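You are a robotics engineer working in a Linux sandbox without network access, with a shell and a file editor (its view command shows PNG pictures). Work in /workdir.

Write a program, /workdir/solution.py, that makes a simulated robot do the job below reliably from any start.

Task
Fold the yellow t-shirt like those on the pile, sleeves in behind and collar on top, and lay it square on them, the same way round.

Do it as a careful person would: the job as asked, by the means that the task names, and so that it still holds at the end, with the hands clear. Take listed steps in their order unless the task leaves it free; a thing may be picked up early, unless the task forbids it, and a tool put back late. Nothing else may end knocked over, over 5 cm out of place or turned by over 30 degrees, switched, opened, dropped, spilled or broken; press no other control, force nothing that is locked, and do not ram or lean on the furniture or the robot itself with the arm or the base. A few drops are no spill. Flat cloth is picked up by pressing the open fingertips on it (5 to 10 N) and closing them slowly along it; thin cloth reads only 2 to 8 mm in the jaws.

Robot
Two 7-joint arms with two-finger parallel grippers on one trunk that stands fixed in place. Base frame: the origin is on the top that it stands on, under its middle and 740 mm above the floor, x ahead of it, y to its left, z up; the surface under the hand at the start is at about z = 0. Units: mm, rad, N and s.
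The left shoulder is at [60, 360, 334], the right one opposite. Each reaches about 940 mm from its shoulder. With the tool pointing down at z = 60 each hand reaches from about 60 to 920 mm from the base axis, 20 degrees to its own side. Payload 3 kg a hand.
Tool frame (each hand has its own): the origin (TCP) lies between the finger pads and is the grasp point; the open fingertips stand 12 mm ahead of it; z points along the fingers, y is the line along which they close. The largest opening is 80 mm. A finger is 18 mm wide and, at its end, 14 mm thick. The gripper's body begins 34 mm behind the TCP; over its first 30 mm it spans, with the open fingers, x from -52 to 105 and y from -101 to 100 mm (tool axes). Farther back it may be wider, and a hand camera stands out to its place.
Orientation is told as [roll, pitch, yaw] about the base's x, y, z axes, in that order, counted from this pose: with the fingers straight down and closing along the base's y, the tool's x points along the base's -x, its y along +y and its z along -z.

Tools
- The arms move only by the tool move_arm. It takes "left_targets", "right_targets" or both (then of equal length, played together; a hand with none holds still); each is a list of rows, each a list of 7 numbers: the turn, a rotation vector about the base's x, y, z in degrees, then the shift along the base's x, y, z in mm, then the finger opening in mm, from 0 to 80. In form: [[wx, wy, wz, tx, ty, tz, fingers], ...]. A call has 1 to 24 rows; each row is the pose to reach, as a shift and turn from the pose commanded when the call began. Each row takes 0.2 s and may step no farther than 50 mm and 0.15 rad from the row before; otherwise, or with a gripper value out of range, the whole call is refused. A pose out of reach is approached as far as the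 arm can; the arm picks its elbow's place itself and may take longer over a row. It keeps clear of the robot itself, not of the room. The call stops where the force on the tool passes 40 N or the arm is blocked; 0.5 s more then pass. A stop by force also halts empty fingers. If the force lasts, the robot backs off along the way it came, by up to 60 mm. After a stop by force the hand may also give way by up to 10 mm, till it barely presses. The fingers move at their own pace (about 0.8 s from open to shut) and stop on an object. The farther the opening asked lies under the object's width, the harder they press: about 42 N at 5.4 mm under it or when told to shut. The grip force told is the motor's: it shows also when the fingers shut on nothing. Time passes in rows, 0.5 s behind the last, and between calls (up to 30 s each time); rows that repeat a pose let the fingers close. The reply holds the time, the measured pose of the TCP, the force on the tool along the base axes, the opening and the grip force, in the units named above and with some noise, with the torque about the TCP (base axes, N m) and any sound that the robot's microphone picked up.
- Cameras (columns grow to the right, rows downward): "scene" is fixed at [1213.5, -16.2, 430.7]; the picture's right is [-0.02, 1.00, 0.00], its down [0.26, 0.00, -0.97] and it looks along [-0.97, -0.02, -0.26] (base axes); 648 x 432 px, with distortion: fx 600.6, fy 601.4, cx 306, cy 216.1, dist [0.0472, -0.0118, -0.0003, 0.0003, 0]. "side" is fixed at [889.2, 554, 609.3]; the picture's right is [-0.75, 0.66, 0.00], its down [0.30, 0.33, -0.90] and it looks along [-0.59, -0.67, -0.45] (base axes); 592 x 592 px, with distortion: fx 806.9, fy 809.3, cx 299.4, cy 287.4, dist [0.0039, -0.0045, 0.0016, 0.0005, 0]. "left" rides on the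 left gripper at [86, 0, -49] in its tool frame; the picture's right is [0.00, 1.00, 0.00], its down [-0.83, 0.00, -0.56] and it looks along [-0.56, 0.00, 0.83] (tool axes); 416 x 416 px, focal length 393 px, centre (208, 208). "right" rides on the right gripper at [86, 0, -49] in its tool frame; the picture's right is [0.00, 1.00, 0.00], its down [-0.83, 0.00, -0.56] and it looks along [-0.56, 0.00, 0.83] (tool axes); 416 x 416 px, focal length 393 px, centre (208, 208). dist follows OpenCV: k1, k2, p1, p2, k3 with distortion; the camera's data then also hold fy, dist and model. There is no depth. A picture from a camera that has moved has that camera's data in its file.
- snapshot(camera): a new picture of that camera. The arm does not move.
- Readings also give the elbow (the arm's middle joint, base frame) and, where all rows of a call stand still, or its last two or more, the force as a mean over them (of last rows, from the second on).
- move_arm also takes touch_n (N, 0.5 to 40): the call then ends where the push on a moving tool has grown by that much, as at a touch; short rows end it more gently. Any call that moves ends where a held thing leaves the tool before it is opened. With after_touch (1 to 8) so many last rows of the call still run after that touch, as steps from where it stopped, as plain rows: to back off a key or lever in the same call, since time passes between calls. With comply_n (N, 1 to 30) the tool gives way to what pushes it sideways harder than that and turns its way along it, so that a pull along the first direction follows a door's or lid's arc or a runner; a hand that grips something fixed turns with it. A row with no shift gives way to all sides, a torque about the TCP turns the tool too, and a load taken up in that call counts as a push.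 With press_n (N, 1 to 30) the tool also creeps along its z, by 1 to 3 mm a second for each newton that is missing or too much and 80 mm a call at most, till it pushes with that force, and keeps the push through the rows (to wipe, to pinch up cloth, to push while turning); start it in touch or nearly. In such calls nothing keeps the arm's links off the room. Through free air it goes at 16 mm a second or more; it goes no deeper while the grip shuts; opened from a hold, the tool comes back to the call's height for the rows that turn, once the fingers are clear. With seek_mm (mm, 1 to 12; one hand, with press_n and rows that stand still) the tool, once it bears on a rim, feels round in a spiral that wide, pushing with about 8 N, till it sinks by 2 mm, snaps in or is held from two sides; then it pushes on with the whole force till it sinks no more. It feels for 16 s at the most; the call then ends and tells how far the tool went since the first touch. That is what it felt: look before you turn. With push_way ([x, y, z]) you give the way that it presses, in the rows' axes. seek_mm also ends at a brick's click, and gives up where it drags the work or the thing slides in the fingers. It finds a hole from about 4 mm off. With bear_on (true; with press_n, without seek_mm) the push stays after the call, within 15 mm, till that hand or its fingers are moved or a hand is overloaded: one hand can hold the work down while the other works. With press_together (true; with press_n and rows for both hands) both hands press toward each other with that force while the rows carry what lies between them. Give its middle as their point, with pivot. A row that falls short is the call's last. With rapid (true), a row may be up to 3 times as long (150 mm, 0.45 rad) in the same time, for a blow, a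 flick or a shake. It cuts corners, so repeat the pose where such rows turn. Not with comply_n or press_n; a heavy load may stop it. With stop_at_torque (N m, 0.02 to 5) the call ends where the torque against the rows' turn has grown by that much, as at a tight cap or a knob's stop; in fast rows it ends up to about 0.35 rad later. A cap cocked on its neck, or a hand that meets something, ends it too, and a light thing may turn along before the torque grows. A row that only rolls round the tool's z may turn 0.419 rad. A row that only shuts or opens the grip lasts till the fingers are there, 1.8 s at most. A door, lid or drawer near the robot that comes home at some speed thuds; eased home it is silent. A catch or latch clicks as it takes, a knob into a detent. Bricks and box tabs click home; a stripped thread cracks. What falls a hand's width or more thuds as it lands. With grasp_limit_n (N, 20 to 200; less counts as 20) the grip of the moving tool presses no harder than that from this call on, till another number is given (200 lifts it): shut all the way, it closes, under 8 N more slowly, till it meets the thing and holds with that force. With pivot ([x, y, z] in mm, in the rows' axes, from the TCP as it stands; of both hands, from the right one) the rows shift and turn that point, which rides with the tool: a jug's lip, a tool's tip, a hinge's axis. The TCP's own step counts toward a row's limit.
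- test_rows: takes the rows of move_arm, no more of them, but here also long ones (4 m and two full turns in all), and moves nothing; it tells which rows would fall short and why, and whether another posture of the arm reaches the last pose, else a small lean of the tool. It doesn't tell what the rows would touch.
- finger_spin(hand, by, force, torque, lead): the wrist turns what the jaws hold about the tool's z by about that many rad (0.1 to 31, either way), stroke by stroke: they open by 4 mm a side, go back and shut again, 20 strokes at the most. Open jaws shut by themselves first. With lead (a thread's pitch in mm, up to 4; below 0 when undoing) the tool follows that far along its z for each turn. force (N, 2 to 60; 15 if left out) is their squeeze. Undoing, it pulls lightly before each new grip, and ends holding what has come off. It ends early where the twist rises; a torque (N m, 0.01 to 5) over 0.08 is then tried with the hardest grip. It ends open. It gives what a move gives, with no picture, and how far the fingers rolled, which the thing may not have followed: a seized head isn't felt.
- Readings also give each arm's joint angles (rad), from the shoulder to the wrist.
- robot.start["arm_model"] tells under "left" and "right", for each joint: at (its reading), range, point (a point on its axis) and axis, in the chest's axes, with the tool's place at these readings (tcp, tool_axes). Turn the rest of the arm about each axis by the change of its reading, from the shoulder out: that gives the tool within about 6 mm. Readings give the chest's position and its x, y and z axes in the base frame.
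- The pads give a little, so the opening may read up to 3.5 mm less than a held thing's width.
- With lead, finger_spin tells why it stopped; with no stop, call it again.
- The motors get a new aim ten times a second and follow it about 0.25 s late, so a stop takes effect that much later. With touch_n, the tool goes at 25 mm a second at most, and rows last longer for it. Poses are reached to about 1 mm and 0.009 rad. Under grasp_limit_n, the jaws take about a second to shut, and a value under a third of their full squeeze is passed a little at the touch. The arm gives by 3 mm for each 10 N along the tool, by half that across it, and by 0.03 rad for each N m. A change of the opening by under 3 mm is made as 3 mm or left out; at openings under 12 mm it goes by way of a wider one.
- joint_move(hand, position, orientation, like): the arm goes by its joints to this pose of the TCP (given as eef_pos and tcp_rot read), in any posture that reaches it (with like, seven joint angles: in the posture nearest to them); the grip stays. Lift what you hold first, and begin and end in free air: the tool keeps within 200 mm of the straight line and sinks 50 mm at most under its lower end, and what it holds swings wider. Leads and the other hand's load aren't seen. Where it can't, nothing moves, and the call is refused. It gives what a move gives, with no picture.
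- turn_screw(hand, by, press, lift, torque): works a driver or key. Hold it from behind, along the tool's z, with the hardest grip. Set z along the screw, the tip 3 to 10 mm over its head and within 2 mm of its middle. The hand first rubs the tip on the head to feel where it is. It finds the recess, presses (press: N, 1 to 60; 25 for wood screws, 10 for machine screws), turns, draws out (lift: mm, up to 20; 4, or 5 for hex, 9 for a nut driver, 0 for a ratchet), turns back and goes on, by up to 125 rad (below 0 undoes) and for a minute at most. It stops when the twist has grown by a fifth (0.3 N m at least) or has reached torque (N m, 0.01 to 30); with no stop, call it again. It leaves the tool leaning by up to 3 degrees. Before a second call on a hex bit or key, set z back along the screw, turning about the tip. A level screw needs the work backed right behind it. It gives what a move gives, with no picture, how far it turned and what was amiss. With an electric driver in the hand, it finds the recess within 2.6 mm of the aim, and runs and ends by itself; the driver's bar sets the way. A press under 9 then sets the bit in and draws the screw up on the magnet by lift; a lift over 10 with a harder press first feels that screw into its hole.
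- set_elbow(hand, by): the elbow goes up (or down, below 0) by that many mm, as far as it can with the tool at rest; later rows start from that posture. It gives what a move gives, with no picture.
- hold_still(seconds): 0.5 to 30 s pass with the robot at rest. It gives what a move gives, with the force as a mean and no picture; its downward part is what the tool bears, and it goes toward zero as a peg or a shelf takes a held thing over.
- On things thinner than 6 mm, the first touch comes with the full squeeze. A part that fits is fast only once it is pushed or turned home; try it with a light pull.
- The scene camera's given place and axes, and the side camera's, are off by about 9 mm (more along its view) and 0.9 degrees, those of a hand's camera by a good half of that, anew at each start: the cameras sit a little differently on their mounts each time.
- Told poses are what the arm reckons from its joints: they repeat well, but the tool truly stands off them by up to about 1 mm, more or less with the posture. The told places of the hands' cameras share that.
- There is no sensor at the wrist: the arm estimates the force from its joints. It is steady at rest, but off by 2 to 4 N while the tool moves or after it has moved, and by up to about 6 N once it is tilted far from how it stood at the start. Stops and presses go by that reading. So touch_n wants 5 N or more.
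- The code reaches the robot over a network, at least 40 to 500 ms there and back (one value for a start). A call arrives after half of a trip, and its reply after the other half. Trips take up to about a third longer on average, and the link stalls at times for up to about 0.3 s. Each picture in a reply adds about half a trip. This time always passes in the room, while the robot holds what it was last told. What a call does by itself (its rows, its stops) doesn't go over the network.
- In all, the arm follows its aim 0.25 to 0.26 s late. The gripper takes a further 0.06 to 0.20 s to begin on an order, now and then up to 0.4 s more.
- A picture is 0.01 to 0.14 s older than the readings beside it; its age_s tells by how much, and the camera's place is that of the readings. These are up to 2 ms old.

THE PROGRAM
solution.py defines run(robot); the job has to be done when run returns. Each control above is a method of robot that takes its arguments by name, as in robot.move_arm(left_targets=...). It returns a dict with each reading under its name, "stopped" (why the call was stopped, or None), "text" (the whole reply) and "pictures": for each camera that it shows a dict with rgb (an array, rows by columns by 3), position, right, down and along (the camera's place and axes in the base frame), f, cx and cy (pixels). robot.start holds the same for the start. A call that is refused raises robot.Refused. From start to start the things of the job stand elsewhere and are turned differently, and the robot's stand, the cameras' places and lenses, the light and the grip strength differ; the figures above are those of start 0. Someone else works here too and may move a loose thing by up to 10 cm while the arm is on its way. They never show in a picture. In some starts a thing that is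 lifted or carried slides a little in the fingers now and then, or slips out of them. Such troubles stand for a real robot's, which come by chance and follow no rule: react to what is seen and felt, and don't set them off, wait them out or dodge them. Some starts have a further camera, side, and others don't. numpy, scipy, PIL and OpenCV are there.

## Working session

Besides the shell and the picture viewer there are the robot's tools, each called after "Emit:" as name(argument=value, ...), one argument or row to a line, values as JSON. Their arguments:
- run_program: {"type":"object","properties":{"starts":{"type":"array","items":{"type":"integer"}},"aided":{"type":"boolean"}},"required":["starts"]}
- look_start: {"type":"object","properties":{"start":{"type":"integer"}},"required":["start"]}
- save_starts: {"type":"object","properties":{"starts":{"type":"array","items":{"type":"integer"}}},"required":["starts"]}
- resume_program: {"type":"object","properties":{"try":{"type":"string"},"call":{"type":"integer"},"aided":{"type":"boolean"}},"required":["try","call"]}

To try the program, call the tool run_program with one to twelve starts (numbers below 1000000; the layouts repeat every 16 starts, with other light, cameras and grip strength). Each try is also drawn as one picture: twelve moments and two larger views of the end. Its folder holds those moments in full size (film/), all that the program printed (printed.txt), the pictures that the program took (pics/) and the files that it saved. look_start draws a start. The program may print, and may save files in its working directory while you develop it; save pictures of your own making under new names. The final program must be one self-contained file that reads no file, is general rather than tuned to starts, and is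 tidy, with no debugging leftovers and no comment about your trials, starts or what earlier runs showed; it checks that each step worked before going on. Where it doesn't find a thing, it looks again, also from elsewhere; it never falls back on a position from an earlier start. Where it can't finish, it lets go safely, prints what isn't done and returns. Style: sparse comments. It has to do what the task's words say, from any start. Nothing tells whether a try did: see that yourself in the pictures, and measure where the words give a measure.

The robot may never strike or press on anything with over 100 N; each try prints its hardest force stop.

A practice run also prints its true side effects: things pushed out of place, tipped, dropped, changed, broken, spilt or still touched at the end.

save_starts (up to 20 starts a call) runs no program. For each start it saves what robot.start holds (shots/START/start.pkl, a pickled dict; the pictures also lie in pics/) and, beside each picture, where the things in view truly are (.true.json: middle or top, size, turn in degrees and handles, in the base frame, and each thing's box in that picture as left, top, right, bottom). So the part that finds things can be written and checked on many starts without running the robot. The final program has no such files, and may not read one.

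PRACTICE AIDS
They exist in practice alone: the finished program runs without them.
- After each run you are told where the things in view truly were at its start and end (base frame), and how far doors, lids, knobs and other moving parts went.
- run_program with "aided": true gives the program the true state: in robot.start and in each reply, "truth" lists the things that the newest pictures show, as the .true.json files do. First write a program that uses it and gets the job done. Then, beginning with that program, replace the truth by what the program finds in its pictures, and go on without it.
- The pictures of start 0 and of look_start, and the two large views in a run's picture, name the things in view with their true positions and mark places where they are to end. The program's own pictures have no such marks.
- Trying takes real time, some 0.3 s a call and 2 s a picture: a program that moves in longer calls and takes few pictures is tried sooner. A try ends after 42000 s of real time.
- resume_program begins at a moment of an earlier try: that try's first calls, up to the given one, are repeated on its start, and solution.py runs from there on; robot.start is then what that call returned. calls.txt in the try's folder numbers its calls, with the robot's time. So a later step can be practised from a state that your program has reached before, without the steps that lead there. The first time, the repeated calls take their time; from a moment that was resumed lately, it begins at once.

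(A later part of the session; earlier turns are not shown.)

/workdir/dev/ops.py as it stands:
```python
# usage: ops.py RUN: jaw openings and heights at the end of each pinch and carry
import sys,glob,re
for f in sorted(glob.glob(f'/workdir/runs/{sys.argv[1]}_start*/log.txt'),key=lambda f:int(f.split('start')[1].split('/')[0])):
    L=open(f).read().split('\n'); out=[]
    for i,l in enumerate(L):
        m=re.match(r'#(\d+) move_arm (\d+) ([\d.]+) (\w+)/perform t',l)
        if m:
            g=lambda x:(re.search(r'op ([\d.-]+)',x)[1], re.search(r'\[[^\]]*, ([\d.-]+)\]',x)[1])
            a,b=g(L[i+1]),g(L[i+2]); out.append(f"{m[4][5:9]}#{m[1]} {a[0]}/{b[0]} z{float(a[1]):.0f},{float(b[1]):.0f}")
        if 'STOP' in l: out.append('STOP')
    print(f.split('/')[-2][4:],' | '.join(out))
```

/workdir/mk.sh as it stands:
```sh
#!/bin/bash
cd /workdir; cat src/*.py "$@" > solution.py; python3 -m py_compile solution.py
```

View /workdir/view/b.png

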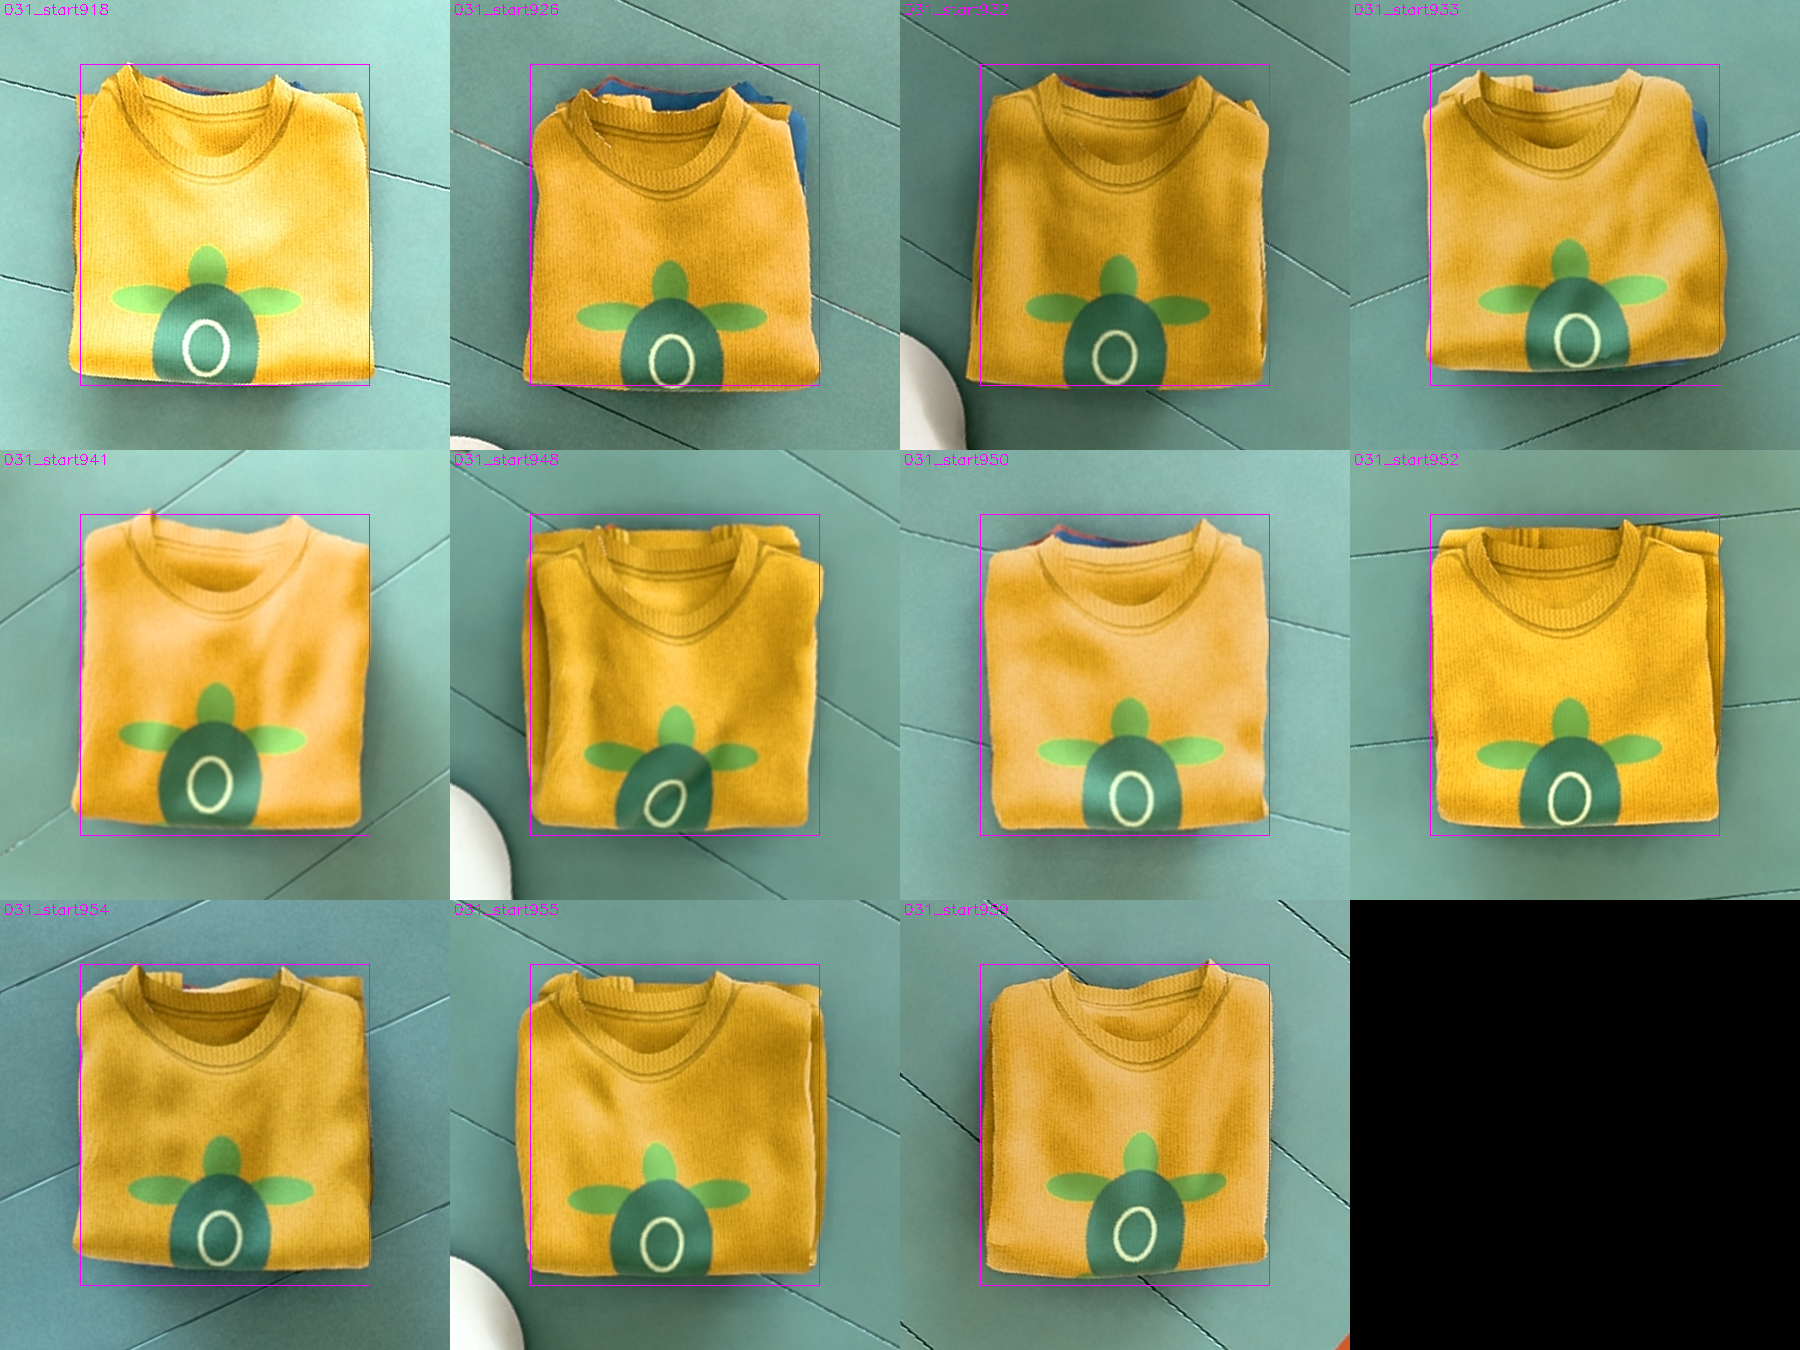

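View /workdir/view/a.png

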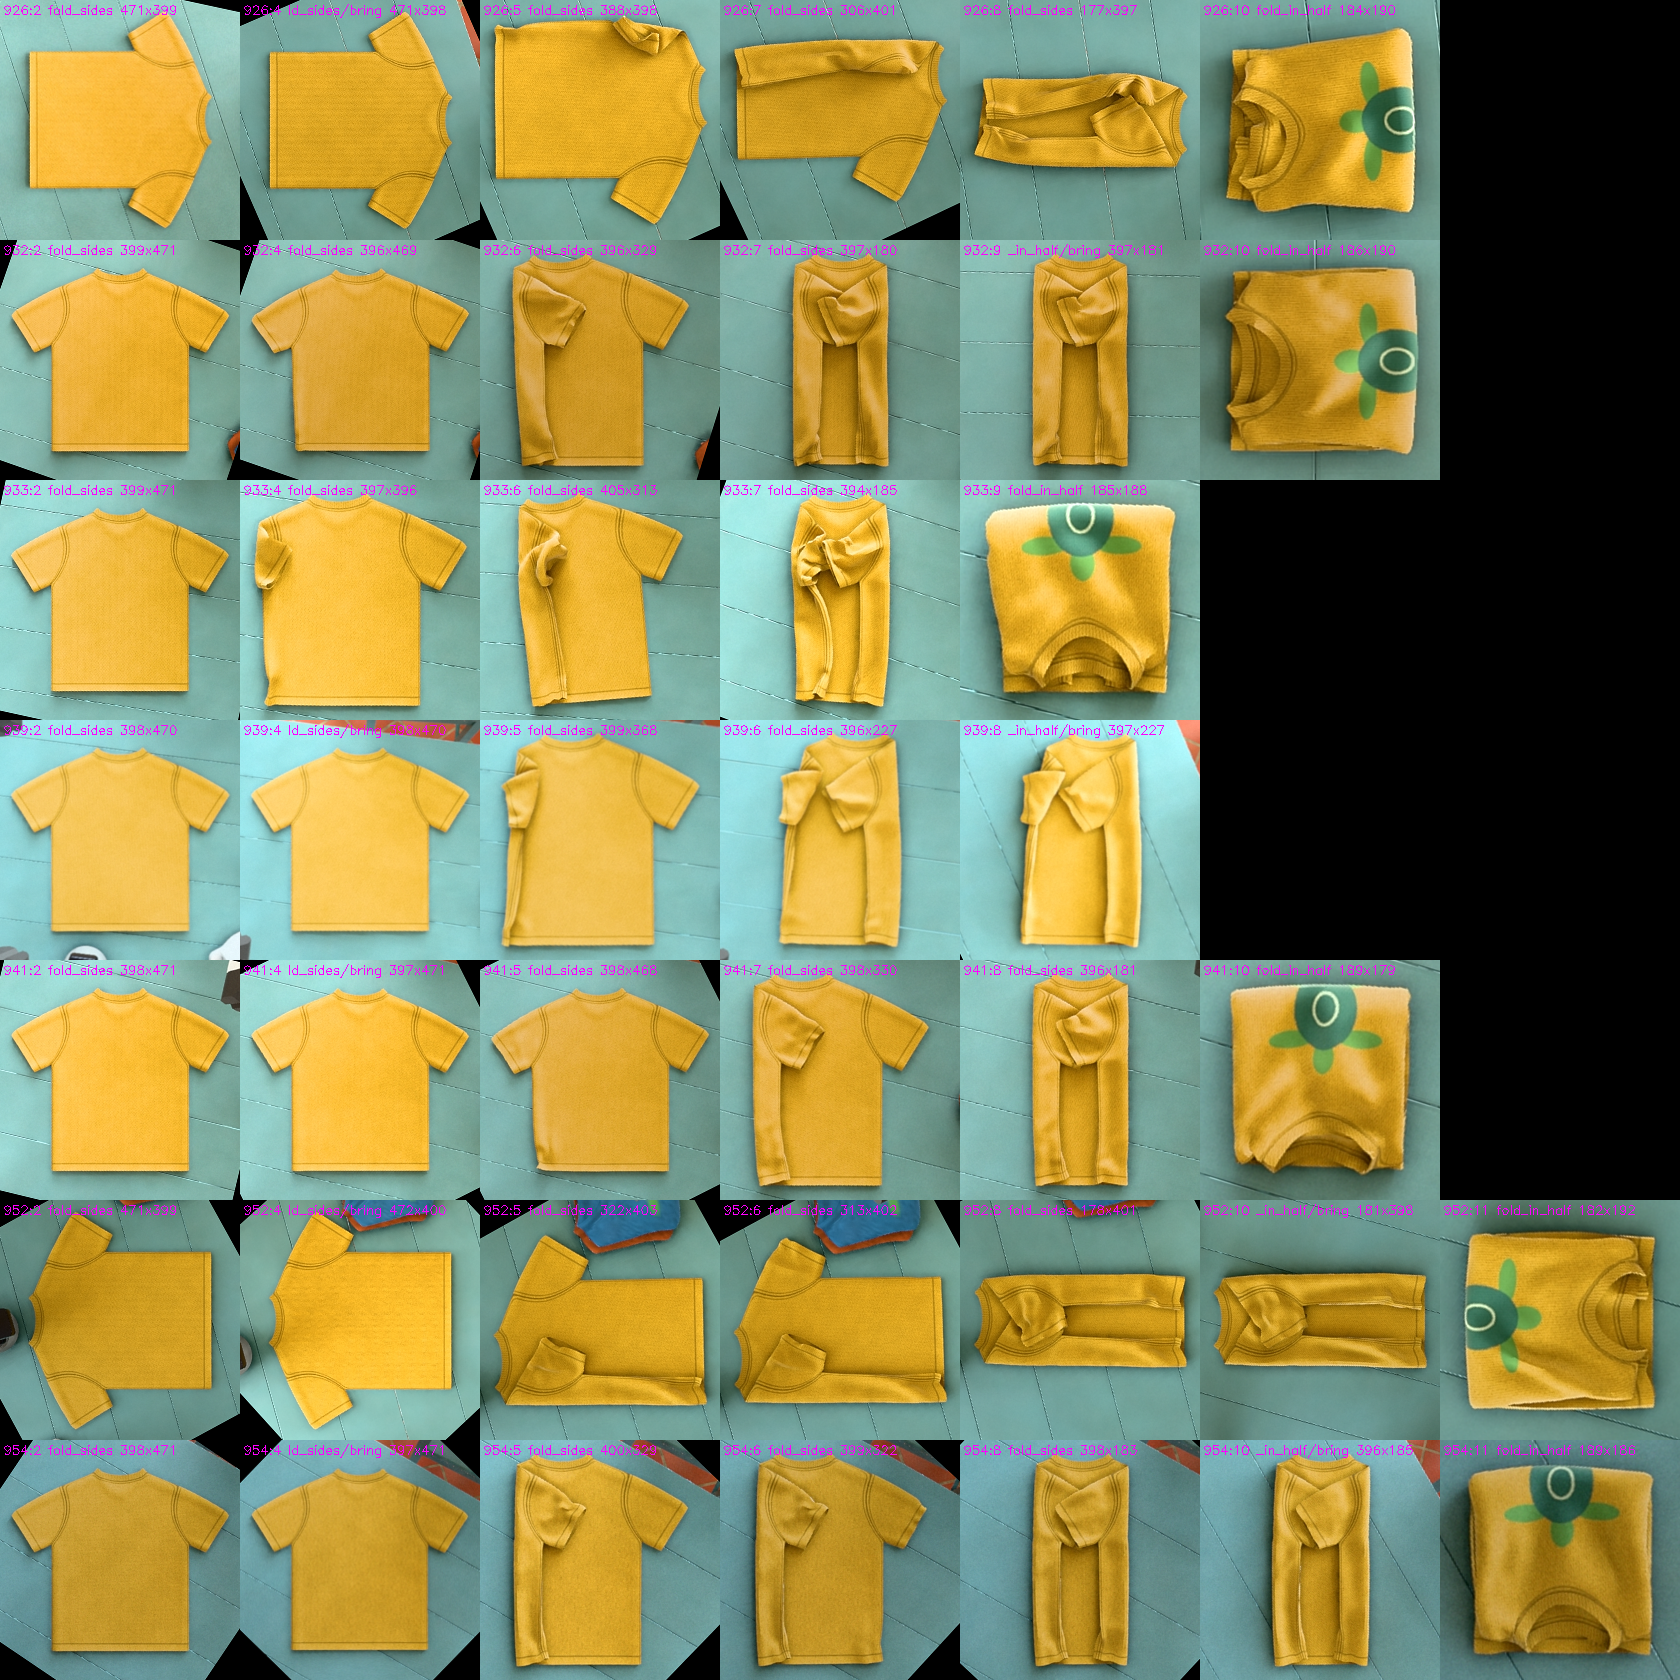

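```bash
cd /workdir && grep "MATCH\|PERFORMED" runs/031_start939/log.txt; for s in 952 954; do echo == $s; grep -n "" runs/031_start$s/log.txt | awk -F: '/PERFORMED True/&&!a{a=$1} a&&$1>a{print} /PERFORMED True/&&a&&$1>a{exit}' | cut -d: -f2- | grep -v "^#.*go_to\|lift" | cut -c1-130 | grep -A2 "perform t\|settle\|MATCH\|COST\|PERF" | grep -v "^--"; done; python3 dev/ops.py 031
```

```text
MATCH () [289. -36.] 7.4 stray 4.6
MATCH () [289. -41.] 7.3 stray 4.2
MATCH () [378. -40.] 7.4 stray 3.9
PERFORMED False
MATCH () [374. -38.] 7.7 stray 44.8
MATCH (1,) [374. -32.] 6.9 stray 18.5 [130, 121, 116, 130, 103]
PERFORMED True
MATCH (1,) [366.  26.] 7.0 stray 38.1 [75, 70, 70, 77, 39]
MATCH (1, -1) [371. -11.] 7.3 stray 29.1 [113, 108, 107, 112, 75] [107, 110, 108, 103, 100]
MATCH (1, -1) [368.  -9.] 66.5 stray 35.4 [112, 108, 108, 111, 75] [109, 112, 108, 103, 98]
== 952
MATCH (1,) [298.  -8.] 164.7 stray 3.2 [91, 88, 86, 86, 84]
COST 1.9
       l [503.9, 84.5, 252.3] [  1.  10. -15.] F [0.2, -0.6, -0.8] op 30.6 q [0.51 0.11 0.04 2.11 0.04 1.09 0.26]
       r [279.1, 227.8, 251.8] [ -9.  -4. -43.] F [-0.4, -0.1, -0.2] op 79.8 q [ 1.24  0.41 -0.03  1.68  0.01  1.22  1.96]
#80 move_arm 2  fold_sides/perform t=176.6 (7s) 
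       l [501.8, 85.0, 18.0] [ -2.  -0. -15.] F [-0.9, 0.5, -0.1] op 30.6 q [0.55 0.54 0.01 2.29 0.08 0.3  0.21]
       r [278.9, 225.4, 18.6] [ -2.   1. -46.] F [-1.2, 2.0, 0.1] op 31.7 q [ 1.34  0.74 -0.13  1.86  0.21  0.58  1.87]
#81 move_arm 3 7 fold_sides/perform/settle t=178.0 (25s) 
       l [502.3, 84.9, 13.9] [ -2.  -0. -15.] F [-2.21, 1.55, 5.28] op 30.4 q [0.55 0.55 0.01 2.28 0.09 0.3  0.21]
       r [278.2, 226.8, 13.6] [ -2.  -1. -47.] F [-0.87, 0.42, 4.22] op 31.7 q [ 1.38  0.76 -0.16  1.84  0.18  0.59  1.92]
#82 move_arm 3 7 fold_sides/perform/settle t=179.3 (35s) 
       l [502.4, 83.8, 14.9] [ -0.   0. -15.] F [-1.6, 0.4, 6.9] op 30.4 q [ 0.59  0.55 -0.02  2.28  0.06  0.32  0.25]
       r [278.0, 226.5, 14.4] [  0.  -3. -47.] F [-2.6, 0.8, 6.8] op 31.9 q [ 1.4   0.76 -0.18  1.86  0.16  0.56  1.95]
#83 move_arm 7 7 fold_sides/perform t=181.6 (54s) 
       l [499.5, 72.5, 14.6] [ -1.  -0. -15.] F [-1.4, 3.2, 7.2] op 0.0 q [ 0.6   0.56 -0.01  2.26  0.07  0.31  0.26]
       r [269.3, 217.6, 14.6] [  0.  -2. -47.] F [1.4, 3.3, 7.2] op 2.2 q [ 1.41  0.73 -0.18  1.91  0.16  0.53  1.95]
#84 move_arm 5  fold_sides/perform t=183.4 (47s) 
       l [499.6, 84.9, 14.8] [ -2.   0. -15.] F [-2.1, -0.8, 0.9] op 32.0 q [0.55 0.54 0.01 2.29 0.08 0.3  0.22]
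       r [276.8, 224.2, 14.0] [ -2.  -1. -47.] F [-2.6, -0.4, 1.6] op 32.2 q [ 1.42  0.76 -0.21  1.85  0.24  0.6   1.88]
PERFORMED False
#89 move_arm 1  fold_sides t=197.1 (1s) 
       r [279.0, 36.9, 490.7] [ -0.  34. 102.] F [1.39, 0.89, -0.94] op 80.0 q [ 1.27 -0.01 -0.04  1.66 -0.33  2.   -0.61]
MATCH (1,) [300.  -6.] 165.4 stray 6.1 [89, 86, 85, 82, 80]
#93 move_arm 1  fold_sides/bring/find_pile t=205.2 (1s) 
       l [451.5, 231.9, 353.9] [  0.  34. -59.] F [-0.9, 0.29, 2.29] op 80.0 q [ 0.48 -0.11 -0.01  2.12 -0.3   1.65 -0.5 ]
COST 1.9
       l [503.3, 87.5, 252.3] [  1.  10. -14.] F [0.1, -0.2, -1.1] op 80.0 q [0.49 0.1  0.06 2.13 0.03 1.08 0.27]
       r [274.6, 227.5, 251.6] [-10.  -4. -43.] F [-0.8, 0.3, 0.3] op 80.0 q [ 1.25  0.41 -0.03  1.68  0.01  1.23  1.96]
#102 move_arm 2  fold_sides/perform t=221.7 (5s) 
       l [502.1, 88.2, 17.8] [ -2.  -0. -15.] F [-1.3, -1.0, 0.6] op 36.1 q [0.54 0.54 0.01 2.29 0.08 0.3  0.22]
       r [274.5, 224.8, 19.3] [ -1.   0. -45.] F [-0.8, -0.2, -0.6] op 35.8 q [ 1.35  0.73 -0.13  1.88  0.19  0.56  1.87]
#103 move_arm 3 7 fold_sides/perform/settle t=223.0 (22s) 
       l [502.1, 87.2, 14.0] [ -2.   0. -14.] F [-2.16, 0.77, 5.02] op 36.1 q [0.54 0.55 0.02 2.28 0.08 0.3  0.22]
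       r [274.5, 226.1, 13.4] [ -2.  -1. -46.] F [-0.72, -0.48, 5.73] op 36.0 q [ 1.37  0.75 -0.15  1.85  0.18  0.59  1.92]
#104 move_arm 3 7 fold_sides/perform/settle t=224.4 (26s) 
       l [502.1, 87.0, 14.5] [ -1.  -0. -15.] F [0.0, 0.7, 5.6] op 36.1 q [ 0.57  0.55 -0.01  2.28  0.06  0.3   0.25]
       r [274.0, 226.0, 14.3] [ -0.  -3. -47.] F [-1.4, -0.2, 7.8] op 36.0 q [ 1.4   0.75 -0.18  1.86  0.16  0.56  1.95]
#105 move_arm 8 7 fold_sides/perform t=226.8 (46s) 
       l [498.9, 73.4, 14.7] [ -1.  -0. -14.] F [0.8, 2.3, 7.0] op 2.5 q [ 0.6   0.55 -0.02  2.27  0.06  0.31  0.28]
       r [263.1, 214.8, 14.6] [  1.  -3. -46.] F [1.0, 3.3, 7.1] op 4.9 q [ 1.43  0.72 -0.18  1.93  0.15  0.52  1.96]
#106 move_arm 12  fold_sides/perform t=230.1 (73s) 
       l [475.1, 1.6, 25.5] [ 10.   0. -19.] F [-0.4, -0.6, 1.6] op 2.3 q [ 0.89  0.59 -0.15  2.14 -0.16  0.5   0.57]
       r [202.2, 10.1, 25.8] [18. -1. 13.] F [-1.2, 0.0, 0.5] op 2.7 q [ 0.58  0.48  0.51  2.8   0.03 -0.32  0.75]
#107 move_arm 7  fold_sides/perform t=232.3 (47s) 
       l [456.0, -59.7, 40.0] [ -0.   2. -19.] F [0.8, 0.5, -2.7] op 30.4 q [0.78 0.59 0.03 2.08 0.01 0.51 0.47]
       r [216.9, -49.6, 39.6] [ 0. -1. 12.] F [-0.9, 0.5, -0.1] op 30.2 q [ 1.22  0.23 -0.09  2.86  0.06  0.04  0.85]
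PERFORMED True
== 954
MATCH (1,) [ 417. -133.] 30.5 stray 5.3 [87, 90, 91, 89, 87]
COST 2.0
       l [340.0, -307.8, 254.2] [  13.    1. -154.] F [-1.0, -0.2, 0.2] op 30.3 q [-1.35 -0.64  2.39  1.62  0.53  0.86 -1.8 ]
       r [596.1, -282.0, 255.5] [ 1.  6. -1.] F [0.6, 0.4, 0.2] op 79.7 q [-0.56  0.16  0.71  2.1  -0.08  1.02  0.22]
#76 move_arm 2  fold_sides/perform t=165.8 (6s) 
       l [343.8, -345.4, 18.7] [  -6.   -4. -149.] F [-1.3, -0.7, 0.6] op 30.3 q [-1.62 -1.33  2.44  0.92  0.84  1.22 -1.73]
       r [599.0, -282.6, 18.4] [ 3. -0. -1.] F [0.9, 0.9, 0.3] op 31.8 q [-0.3   0.63  0.38  2.18 -0.46  0.4   0.46]
#77 move_arm 3 7 fold_sides/perform/settle t=167.6 (38s) 
       l [342.5, -344.8, 15.9] [  -6.   -4. -150.] F [-1.6, 4.6, 7.3] op 32.1 q [-1.62 -1.34  2.43  0.9   0.83  1.23 -1.72]
       r [598.7, -282.8, 13.8] [ 3. -0. -1.] F [-3.2, 0.4, 10.0] op 31.8 q [-0.3   0.64  0.37  2.18 -0.47  0.39  0.47]
#78 move_arm 3 7 fold_sides/perform/settle t=168.8 (25s) 
       l [342.7, -345.2, 16.1] [  -7.   -4. -149.] F [-4.9, 7.6, 8.2] op 31.6 q [-1.63 -1.35  2.44  0.87  0.83  1.25 -1.71]
       r [598.8, -282.8, 14.0] [ 3.  0. -1.] F [0.0, 0.2, 7.2] op 31.8 q [-0.3   0.64  0.38  2.18 -0.46  0.39  0.46]
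#79 move_arm 7 7 fold_sides/perform t=170.9 (50s) 
       l [339.1, -334.6, 14.9] [  -7.  -10. -150.] F [4.6, -4.7, 4.4] op 0.0 q [-1.64 -1.29  2.48  0.99  0.89  1.23 -1.8 ]
       r [600.1, -268.9, 14.3] [ 3.  0. -1.] F [1.1, -2.3, 6.2] op 2.4 q [-0.28  0.65  0.38  2.17 -0.46  0.4   0.48]
#80 move_arm 5  fold_sides/perform t=172.6 (36s) 
       l [340.9, -342.4, 15.9] [  -7.   -4. -149.] F [-3.3, 8.9, 8.7] op 30.8 q [-1.62 -1.33  2.43  0.92  0.84  1.24 -1.72]
       r [597.7, -282.0, 15.4] [ 3.  0. -1.] F [1.2, 0.5, -0.4] op 32.0 q [-0.3   0.64  0.38  2.18 -0.46  0.39  0.45]
PERFORMED False
#86 move_arm 1  fold_sides t=191.4 (2s) 
       r [435.5, -85.2, 491.4] [ 0. 34. 77.] F [0.49, 0.58, -0.4] op 80.1 q [ 0.5   0.03  0.3   1.61 -0.34  2.01 -0.61]
MATCH (1,) [ 417. -133.] 29.9 stray 5.6 [87, 90, 90, 87, 85]
FOUND 7 blue fold_sides/bring/find_pile call 89
STATION [ 417. -133.] 30 -> [ 417. -133.] 30 1s
COST 1.8
       l [335.4, -342.0, 250.5] [   2.   10. -150.] F [0.5, 0.7, 0.6] op 32.0 q [ 0.76  0.92  0.83  1.13 -0.83  1.4  -1.08]
       r [598.3, -280.8, 251.8] [ 1.  6. -2.] F [2.0, -0.1, 0.0] op 80.1 q [-0.55  0.17  0.71  2.1  -0.09  1.01  0.24]
#97 move_arm 2  fold_sides/perform t=210.5 (10s) 
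       l [339.1, -341.1, 18.1] [  -3.    0. -150.] F [-0.1, -0.1, 0.8] op 35.9 q [ 0.76  1.3   0.77  1.05 -0.84  1.13 -1.12]
       r [597.3, -281.9, 17.8] [ 3. -0. -2.] F [0.3, -0.4, 0.3] op 36.0 q [-0.34  0.64  0.41  2.18 -0.5   0.4   0.49]
#98 move_arm 3 7 fold_sides/perform/settle t=211.8 (29s) 
       l [338.4, -340.9, 14.3] [  -3.    0. -150.] F [0.3, 5.4, 7.6] op 35.4 q [ 0.76  1.31  0.77  1.04 -0.84  1.13 -1.13]
       r [598.1, -280.4, 13.8] [ 3. -0. -2.] F [-0.5, 0.0, 7.4] op 36.0 q [-0.32  0.65  0.4   2.18 -0.51  0.39  0.51]
#99 move_arm 3 7 fold_sides/perform/settle t=213.1 (25s) 
       l [338.4, -340.9, 14.3] [  -3.    0. -150.] F [-0.9, 5.0, 7.4] op 35.4 q [ 0.76  1.31  0.77  1.04 -0.84  1.13 -1.12]
       r [597.9, -280.5, 14.0] [ 3.  0. -2.] F [-1.1, -0.1, 6.6] op 36.0 q [-0.33  0.65  0.41  2.18 -0.5   0.4   0.5 ]
#100 move_arm 8 7 fold_sides/perform t=215.3 (45s) 
       l [332.0, -328.4, 14.6] [  -3.   -0. -150.] F [0.3, -3.0, 6.3] op 2.4 q [ 0.72  1.26  0.77  1.16 -0.84  1.09 -1.08]
       r [598.4, -265.4, 14.2] [ 3.  0. -2.] F [1.1, -2.4, 6.2] op 4.8 q [-0.31  0.65  0.41  2.17 -0.49  0.41  0.51]
#101 move_arm 12  fold_sides/perform t=218.5 (65s) 
       l [295.6, -263.4, 26.5] [   3.    7. -154.] F [0.9, -1.6, 0.2] op 2.2 q [ 0.61  0.98  0.71  1.67 -1.03  0.85 -0.85]
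       r [498.6, -76.5, 26.0] [-13.  12.  54.] F [0.5, 0.3, 1.6] op 2.6 q [ 0.1   0.64  0.51  2.13 -0.9   0.77  0.33]
#102 move_arm 8  fold_sides/perform t=220.8 (53s) 
       l [267.4, -205.6, 40.0] [  -1.    9. -154.] F [0.2, -0.3, -0.4] op 30.3 q [ 0.53  0.86  0.77  1.88 -1.    0.88 -0.82]
       r [447.4, -41.5, 39.3] [ 3. 12. 57.] F [0.3, 0.4, -0.6] op 29.6 q [-0.04  0.65  0.69  2.18 -0.63  0.77  0.13]
PERFORMED True
start918 side#48 2.5/2.2 z14,14 | side#71 2.5/2.5 z14,14 | in_h#94 3.2/5.8 z15,16 | n_pi#136 7.8/8.2 z19,18
start926 side#61 2.6/2.6 z14,14 | side#85 4.3/4.6 z14,14 | side#105 2.6/2.6 z14,14 | in_h#129 2.6/5.0 z15,16 | n_pi#172 6.9/0.0 z18,16 | n_pi#194 7.6/6.3 z17,17
start932 side#44 2.5/2.4 z14,14 | side#66 3.6/3.0 z14,14 | side#85 2.4/3.6 z14,14 | in_h#123 4.0/3.7 z16,16 | n_pi#164 8.9/7.0 z18,18
start933 side#44 4.1/3.5 z14,14 | side#66 3.2/2.9 z14,14 | side#85 2.9/3.5 z14,14 | in_h#106 4.1/4.1 z15,16 | n_pi#148 8.1/4.6 z18,18 | n_pi#169 7.8/8.7 z18,18
start939 side#59 2.3/2.3 z15,14 | side#79 2.3/2.7 z15,14
start941 side#63 3.0/2.0 z14,15 | side#89 3.2/2.8 z14,15 | side#110 3.8/3.4 z14,14 | in_h#134 4.0/4.6 z17,17 | n_pi#175 8.4/8.6 z18,18
start948 side#44 2.3/2.7 z15,14 | side#63 2.3/2.7 z15,14 | in_h#85 6.1/3.0 z17,17 | n_pi#126 8.7/8.0 z18,18
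start950 side#48 3.4/2.2 z14,14 | side#71 2.8/2.8 z14,14 | in_h#94 3.4/4.4 z16,15 | n_pi#136 7.4/8.0 z19,17
start952 side#64 2.7/2.3 z14,15 | side#83 0.0/2.2 z15,15 | side#105 2.5/4.9 z15,15 | in_h#143 4.9/5.9 z16,16 | n_pi#185 7.8/7.8 z19,18
start954 side#59 2.4/3.2 z14,14 | side#79 0.0/2.4 z15,14 | side#100 2.4/4.8 z15,14 | in_h#138 3.2/4.9 z17,16 | n_pi#178 8.7/8.0 z18,18
start955 side#59 3.4/3.1 z14,14 | side#78 3.1/2.4 z15,15 | in_h#117 4.8/4.8 z16,16 | n_pi#157 8.8/9.5 z18,18
start959 side#59 2.4/2.8 z15,15 | side#78 5.9/2.4 z15,15 | in_h#116 3.8/4.2 z17,17 | n_pi#158 7.7/8.4 z19,18
```

```bash
cd /workdir && ./mk.sh && cp solution.py solution_032.py && cp -r src src_032 && diff solution_027.py solution.py; grep -n "truth\|open(\|pickle\|imwrite\|log(" solution.py
```

```text
712c712,713
<     hang = half + np.mean([packet.local(hold.edge)[0] for hold in holds.values()]) - nip.depth
---
>     hangs = np.array([half + packet.local(hold.edge)[0] - nip.depth for hold in holds.values()])
>     hang = hangs.mean()
714,716c715,719
<     def pair(frame, z, lean, grip=0.0, give=LOOSE):
<         return {hand: stance(hold._replace(normal=frame.yaw), frame.at(0, hold.side * END_HOLD, z), lean, grip, give)
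<                 for hand, hold in holds.items()}
---
>     def pair(frame, z, raised, lean, grip=0.0, give=LOOSE):
>         tips = [frame.at(extra * (1 - raised), hold.side * END_HOLD, z + extra * raised)
>                 for hold, extra in zip(holds.values(), hangs - hang)]
>         return {hand: stance(holds[hand]._replace(normal=frame.yaw), tip, lean, grip, give)
>                 for hand, tip in zip(holds, tips)}
726c729
<         carry.append(pair(start.moved(-0.9 * hang * back), 8 + (top - 8) * up, lean))
---
>         carry.append(pair(start.moved(-0.9 * hang * back), 8 + (top - 8) * up, up, lean))
728,729c731,732
<     carry += [pair(start.toward(over, t - np.sin(2 * np.pi * t) / 8), top, 25 + 5 * t) for t in (*steps(22), 1, 1)]
<     lay = [pair(over, top - 14, 30), pair(over, top - 28, 30)]
---
>     carry += [pair(start.toward(over, t - np.sin(2 * np.pi * t) / 8), top, 1, 25 + 5 * t) for t in (*steps(22), 1, 1)]
>     lay = [pair(over, top - 14, 1, 30), pair(over, top - 28, 1, 30)]
733,734c736,737
<         lay.append(pair(end, PILE_TOP + hang + (18 - hang) * down, 30 - 10 * t))
<     release = [pair(end.moved(along), PILE_TOP + 18 + lift, lean, grip, SWEEP if along < 20 else FADING)
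---
>         lay.append(pair(end, PILE_TOP + hang + (18 - hang) * down, 1 - down, 30 - 10 * t))
>     release = [pair(end.moved(along), PILE_TOP + 18 + lift, 0, lean, grip, SWEEP if along < 20 else FADING)
780a784
> PLAY = 18.0  # how far the packet gives under a hand before it slides on the pile
1032c1036,1037
<             if attempt == 2 or np.abs(pile.local(here.world(corners)) - corners).max() < 16:
---
>             off = np.linalg.norm(pile.local(here.world(corners)) - corners, axis=1).max()
>             if attempt == 2 or off < 17:
1035c1040
<             ways = slides(self.planner.arms, here, goal, ((0, 0),), PILE_TOP + 16)
---
>             ways = slides(self.planner.arms, here, here.toward(goal, 1 + PLAY / off), ((0, 0),), PILE_TOP + 16)
504:        red, blue = np.log(rgb[..., 0] / rgb[..., 1]) + 0.3, np.log(rgb[..., 2] / rgb[..., 1]) + 0.05
```

Emit:
run_program(
  starts=[40008,40009,40010,40011,40012,40013,40014,40015,40016,40017,40018,40019],
  aided=false,
)

```text
start 40008: the program ran to its end; ended at 427 s after 184 calls; force stops 0; side effects: none; picture: runs/032_start40008/film.png
truly, at the start (base frame, mm): yellow t-shirt middle [263.0, -52.0, 2.0], its own corners (two of the hem, then the upper outer ends) [[501.0, 38.0, 2.0], [420.0, -252.0, 3.0], [104.0, -246.0, 3.0], [228.0, 197.0, 3.0]], the middle of its top edge [90.0, -3.0, 2.0], 100% lying open; folded t-shirt middle [430.0, 268.0, 30.0], turned 84.0 degrees; folded t-shirt middle [425.0, 264.0, 10.0], turned 81.0 degrees
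truly, at the end (base frame, mm): yellow t-shirt middle [439.0, 267.0, 53.0], its own corners (two of the hem, then the upper outer ends) [[340.0, 260.0, 56.0], [356.0, 314.0, 50.0], [411.0, 241.0, 64.0], [442.0, 236.0, 49.0]], the middle of its top edge [347.0, 270.0, 56.0], 27% lying open; folded t-shirt middle [430.0, 268.0, 30.0], turned 84.0 degrees; folded t-shirt middle [425.0, 264.0, 10.0], turned 81.0 degrees

start 40009: the program ran to its end; ended at 379 s after 182 calls; force stops 0; side effects: none; picture: runs/032_start40009/film.png
truly, at the start (base frame, mm): yellow t-shirt middle [319.0, -53.0, 2.0], its own corners (two of the hem, then the upper outer ends) [[559.0, 30.0, 2.0], [469.0, -258.0, 3.0], [153.0, -242.0, 3.0], [291.0, 197.0, 3.0]], the middle of its top edge [147.0, 1.0, 2.0], 100% lying open; folded t-shirt middle [441.0, 273.0, 30.0], turned 82.0 degrees; folded t-shirt middle [436.0, 269.0, 10.0], turned 80.0 degrees
truly, at the end (base frame, mm): yellow t-shirt middle [450.0, 270.0, 52.0], its own corners (two of the hem, then the upper outer ends) [[355.0, 245.0, 50.0], [362.0, 322.0, 53.0], [425.0, 234.0, 63.0], [453.0, 227.0, 49.0]], the middle of its top edge [360.0, 282.0, 45.0], 28% lying open; folded t-shirt middle [441.0, 273.0, 30.0], turned 82.0 degrees; folded t-shirt middle [436.0, 269.0, 10.0], turned 80.0 degrees

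start 40010: the program ran to its end; ended at 468 s after 177 calls; force stops 0; side effects: none; picture: runs/032_start40010/film.png
truly, at the start (base frame, mm): yellow t-shirt middle [370.0, -83.0, 2.0], its own corners (two of the hem, then the upper outer ends) [[268.0, -316.0, 2.0], [117.0, -55.0, 3.0], [343.0, 167.0, 3.0], [573.0, -231.0, 3.0]], the middle of its top edge [526.0, 7.0, 2.0], 100% lying open; folded t-shirt middle [253.0, -545.0, 30.0], turned -115.0 degrees; folded t-shirt middle [255.0, -543.0, 10.0], turned -118.0 degrees
truly, at the end (base frame, mm): yellow t-shirt middle [245.0, -541.0, 51.0], its own corners (two of the hem, then the upper outer ends) [[345.0, -560.0, 58.0], [308.0, -612.0, 52.0], [277.0, -517.0, 57.0], [256.0, -580.0, 48.0]], the middle of its top edge [331.0, -563.0, 59.0], 28% lying open; folded t-shirt middle [253.0, -545.0, 30.0], turned -115.0 degrees; folded t-shirt middle [255.0, -543.0, 10.0], turned -118.0 degrees

start 40011: the program ran to its end; ended at 361 s after 182 calls; force stops 0; side effects: none; picture: runs/032_start40011/film.png
truly, at the start (base frame, mm): yellow t-shirt middle [297.0, -39.0, 2.0], its own corners (two of the hem, then the upper outer ends) [[112.0, -214.0, 2.0], [75.0, 85.0, 3.0], [369.0, 202.0, 3.0], [425.0, -255.0, 3.0]], the middle of its top edge [475.0, -17.0, 2.0], 100% lying open; folded t-shirt middle [285.0, -442.0, 30.0], turned -62.0 degrees; folded t-shirt middle [286.0, -434.0, 10.0], turned -65.0 degrees
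truly, at the end (base frame, mm): yellow t-shirt middle [273.0, -448.0, 51.0], its own corners (two of the hem, then the upper outer ends) [[336.0, -379.0, 51.0], [381.0, -446.0, 51.0], [266.0, -406.0, 59.0], [275.0, -417.0, 46.0]], the middle of its top edge [350.0, -402.0, 46.0], 29% lying open; folded t-shirt middle [285.0, -442.0, 30.0], turned -62.0 degrees; folded t-shirt middle [286.0, -434.0, 10.0], turned -65.0 degrees

start 40012: the program ran to its end; ended at 463 s after 181 calls; force stops 1, the hardest at 47 N; side effects: none; picture: runs/032_start40012/film.png
truly, at the start (base frame, mm): yellow t-shirt middle [296.0, -41.0, 2.0], its own corners (two of the hem, then the upper outer ends) [[135.0, -238.0, 2.0], [60.0, 54.0, 3.0], [336.0, 207.0, 3.0], [451.0, -239.0, 3.0]], the middle of its top edge [470.0, 4.0, 2.0], 100% lying open; folded t-shirt middle [281.0, -464.0, 30.0], turned -57.0 degrees; folded t-shirt middle [281.0, -459.0, 10.0], turned -60.0 degrees
truly, at the end (base frame, mm): yellow t-shirt middle [270.0, -474.0, 51.0], its own corners (two of the hem, then the upper outer ends) [[326.0, -394.0, 55.0], [366.0, -452.0, 50.0], [260.0, -432.0, 54.0], [270.0, -454.0, 46.0]], the middle of its top edge [341.0, -413.0, 52.0], 29% lying open; folded t-shirt middle [281.0, -464.0, 30.0], turned -57.0 degrees; folded t-shirt middle [281.0, -459.0, 10.0], turned -60.0 degrees

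start 40013: the program ran to its end; ended at 379 s after 174 calls; force stops 0; side effects: none; picture: runs/032_start40013/film.png
truly, at the start (base frame, mm): yellow t-shirt middle [369.0, 47.0, 2.0], its own corners (two of the hem, then the upper outer ends) [[206.0, -148.0, 2.0], [133.0, 144.0, 3.0], [411.0, 295.0, 3.0], [522.0, -152.0, 3.0]], the middle of its top edge [543.0, 91.0, 2.0], 100% lying open; folded t-shirt middle [467.0, -354.0, 30.0], turned -125.0 degrees; folded t-shirt middle [468.0, -350.0, 10.0], turned -128.0 degrees
truly, at the end (base frame, mm): yellow t-shirt middle [461.0, -354.0, 52.0], its own corners (two of the hem, then the upper outer ends) [[559.0, -382.0, 51.0], [520.0, -440.0, 62.0], [496.0, -341.0, 59.0], [477.0, -354.0, 45.0]], the middle of its top edge [533.0, -404.0, 56.0], 30% lying open; folded t-shirt middle [467.0, -354.0, 30.0], turned -125.0 degrees; folded t-shirt middle [468.0, -350.0, 10.0], turned -128.0 degrees

start 40014: the program ran to its end; ended at 329 s after 167 calls; force stops 0; side effects: none; picture: runs/032_start40014/film.png
truly, at the start (base frame, mm): yellow t-shirt middle [380.0, -3.0, 2.0], its own corners (two of the hem, then the upper outer ends) [[139.0, -82.0, 2.0], [234.0, 204.0, 3.0], [549.0, 183.0, 3.0], [404.0, -254.0, 3.0]], the middle of its top edge [551.0, -60.0, 2.0], 100% lying open; folded t-shirt middle [325.0, -410.0, 30.0], turned -66.0 degrees; folded t-shirt middle [326.0, -400.0, 10.0], turned -69.0 degrees
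truly, at the end (base frame, mm): yellow t-shirt middle [318.0, -412.0, 52.0], its own corners (two of the hem, then the upper outer ends) [[383.0, -338.0, 48.0], [419.0, -409.0, 48.0], [313.0, -367.0, 54.0], [323.0, -424.0, 46.0]], the middle of its top edge [403.0, -371.0, 43.0], 28% lying open; folded t-shirt middle [325.0, -410.0, 30.0], turned -66.0 degrees; folded t-shirt middle [326.0, -400.0, 10.0], turned -69.0 degrees

start 40015: the program ran to its end; ended at 415 s after 180 calls; force stops 0; side effects: none; picture: runs/032_start40015/film.png
truly, at the start (base frame, mm): yellow t-shirt middle [326.0, -101.0, 2.0], its own corners (two of the hem, then the upper outer ends) [[213.0, -328.0, 2.0], [75.0, -60.0, 3.0], [311.0, 150.0, 3.0], [521.0, -260.0, 3.0]], the middle of its top edge [487.0, -19.0, 2.0], 100% lying open; folded t-shirt middle [344.0, -564.0, 30.0], turned -50.0 degrees; folded t-shirt middle [343.0, -563.0, 10.0], turned -53.0 degrees
truly, at the end (base frame, mm): yellow t-shirt middle [335.0, -572.0, 52.0], its own corners (two of the hem, then the upper outer ends) [[382.0, -483.0, 52.0], [435.0, -550.0, 50.0], [315.0, -544.0, 57.0], [360.0, -565.0, 45.0]], the middle of its top edge [396.0, -508.0, 46.0], 28% lying open; folded t-shirt middle [344.0, -564.0, 30.0], turned -50.0 degrees; folded t-shirt middle [343.0, -563.0, 10.0], turned -53.0 degrees

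start 40016: the program ran to its end; ended at 387 s after 182 calls; force stops 0; side effects: none; picture: runs/032_start40016/film.png
truly, at the start (base frame, mm): yellow t-shirt middle [302.0, -37.0, 2.0], its own corners (two of the hem, then the upper outer ends) [[298.0, -291.0, 2.0], [58.0, -109.0, 2.0], [180.0, 183.0, 3.0], [546.0, -95.0, 3.0]], the middle of its top edge [411.0, 107.0, 2.0], 100% lying open; folded t-shirt middle [476.0, -429.0, 30.0], turned -80.0 degrees; folded t-shirt middle [474.0, -425.0, 10.0], turned -82.0 degrees
truly, at the end (base frame, mm): yellow t-shirt middle [462.0, -431.0, 52.0], its own corners (two of the hem, then the upper outer ends) [[544.0, -377.0, 49.0], [558.0, -446.0, 48.0], [459.0, -383.0, 59.0], [470.0, -406.0, 46.0]], the middle of its top edge [553.0, -416.0, 45.0], 28% lying open; folded t-shirt middle [476.0, -429.0, 30.0], turned -80.0 degrees; folded t-shirt middle [474.0, -425.0, 10.0], turned -82.0 degrees

start 40017: the program ran to its end; ended at 395 s after 182 calls; force stops 0; side effects: none; picture: runs/032_start40017/film.png
truly, at the start (base frame, mm): yellow t-shirt middle [396.0, -105.0, 2.0], its own corners (two of the hem, then the upper outer ends) [[161.0, -202.0, 2.0], [233.0, 90.0, 2.0], [549.0, 94.0, 3.0], [439.0, -353.0, 3.0]], the middle of its top edge [571.0, -148.0, 2.0], 100% lying open; folded t-shirt middle [279.0, -448.0, 30.0], turned -90.0 degrees; folded t-shirt middle [284.0, -443.0, 10.0], turned -93.0 degrees
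truly, at the end (base frame, mm): yellow t-shirt middle [257.0, -444.0, 52.0], its own corners (two of the hem, then the upper outer ends) [[363.0, -421.0, 51.0], [358.0, -483.0, 52.0], [263.0, -404.0, 62.0], [229.0, -404.0, 49.0]], the middle of its top edge [345.0, -439.0, 53.0], 28% lying open; folded t-shirt middle [279.0, -448.0, 30.0], turned -90.0 degrees; folded t-shirt middle [284.0, -443.0, 10.0], turned -93.0 degrees

start 40018: the program ran to its end; ended at 417 s after 199 calls; force stops 0; side effects: none; picture: runs/032_start40018/film.png
truly, at the start (base frame, mm): yellow t-shirt middle [273.0, -49.0, 2.0], its own corners (two of the hem, then the upper outer ends) [[317.0, -299.0, 2.0], [47.0, -166.0, 3.0], [111.0, 144.0, 3.0], [524.0, -60.0, 3.0]], the middle of its top edge [353.0, 113.0, 2.0], 100% lying open; folded t-shirt middle [491.0, -379.0, 30.0], turned -22.0 degrees; folded t-shirt middle [485.0, -370.0, 10.0], turned -24.0 degrees
truly, at the end (base frame, mm): yellow t-shirt middle [488.0, -389.0, 52.0], its own corners (two of the hem, then the upper outer ends) [[486.0, -293.0, 50.0], [562.0, -319.0, 55.0], [468.0, -362.0, 62.0], [450.0, -366.0, 52.0]], the middle of its top edge [528.0, -304.0, 57.0], 29% lying open; folded t-shirt middle [491.0, -379.0, 30.0], turned -22.0 degrees; folded t-shirt middle [485.0, -370.0, 10.0], turned -24.0 degrees

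start 40019: the program ran to its end; ended at 384 s after 182 calls; force stops 0; side effects: none; picture: runs/032_start40019/film.png
truly, at the start (base frame, mm): yellow t-shirt middle [277.0, 1.0, 2.0], its own corners (two of the hem, then the upper outer ends) [[463.0, 175.0, 2.0], [498.0, -124.0, 3.0], [204.0, -239.0, 3.0], [150.0, 218.0, 3.0]], the middle of its top edge [98.0, -20.0, 2.0], 100% lying open; folded t-shirt middle [402.0, 322.0, 30.0], turned 67.0 degrees; folded t-shirt middle [399.0, 320.0, 10.0], turned 64.0 degrees
truly, at the end (base frame, mm): yellow t-shirt middle [413.0, 319.0, 52.0], its own corners (two of the hem, then the upper outer ends) [[308.0, 318.0, 51.0], [339.0, 383.0, 55.0], [379.0, 288.0, 60.0], [425.0, 275.0, 48.0]], the middle of its top edge [329.0, 353.0, 47.0], 28% lying open; folded t-shirt middle [402.0, 322.0, 30.0], turned 67.0 degrees; folded t-shirt middle [399.0, 320.0, 10.0], turned 64.0 degrees
```

```bash
cd /workdir && for d in runs/032_*; do echo -n "$(cat $d/printed.txt | tr '\n' ' ')"; done; python3 dev/meas.py 032 450 <<'EOF'
40008 430 268 84
40009 441 273 82
40010 253 -545 -115
40011 285 -442 -62
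40012 281 -464 -57
40013 467 -354 -125
40014 325 -410 -66
40015 344 -564 -50
40016 476 -429 -80
40017 279 -448 -90
40018 491 -379 -22
40019 402 322 67
EOF
cp view/a.png view/b.png; python3 dev/seq.py 032 40008,40009,40010,40011,40012,40013,40014,40015,40016,40017,40018,40019 160
```

```text
40008 pile 182x168 (seen off truth 4 mm 1.6 deg) packet 195x175 edges out [5. 6. 8. 6.] turn -2.1
40009 pile 179x165 (seen off truth 8 mm 0.6 deg) packet 192x175 edges out [7. 5. 6. 6.] turn 0.2
40010 pile 186x171 (seen off truth 3 mm 0.5 deg) packet 192x187 edges out [ 2. 11.  4.  7.] turn 1.1
40011 pile 186x171 (seen off truth 6 mm -0.1 deg) packet 196x188 edges out [ 0.  9. 11.  9.] turn 0.4
40012 pile 189x174 (seen off truth 1 mm -0.3 deg) packet 201x190 edges out [ 2.  9. 14. 13.] turn 3.3
40013 pile 191x176 (seen off truth 1 mm -0.0 deg) packet 203x195 edges out [10.  7.  2. 13.] turn 0.2
40014 pile 189x174 (seen off truth 8 mm 0.0 deg) packet 197x190 edges out [ 9. 11.  2. 10.] turn 3.6
40015 pile 187x171 (seen off truth 4 mm 0.3 deg) packet 193x190 edges out [-1. 10.  8.  9.] turn -1.2
40016 pile 185x170 (seen off truth 8 mm 1.1 deg) packet 194x178 edges out [2. 6. 8. 5.] turn 2.0
40017 pile 188x172 (seen off truth 4 mm 0.5 deg) packet 195x186 edges out [-8.  8. 15.  5.] turn 0.0
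40018 pile 180x166 (seen off truth 7 mm 0.6 deg) packet 188x182 edges out [ 1. 10.  8.  7.] turn -1.4
40019 pile 183x169 (seen off truth 6 mm 0.5 deg) packet 198x175 edges out [ 8.  2. 10.  8.] turn 2.7
```

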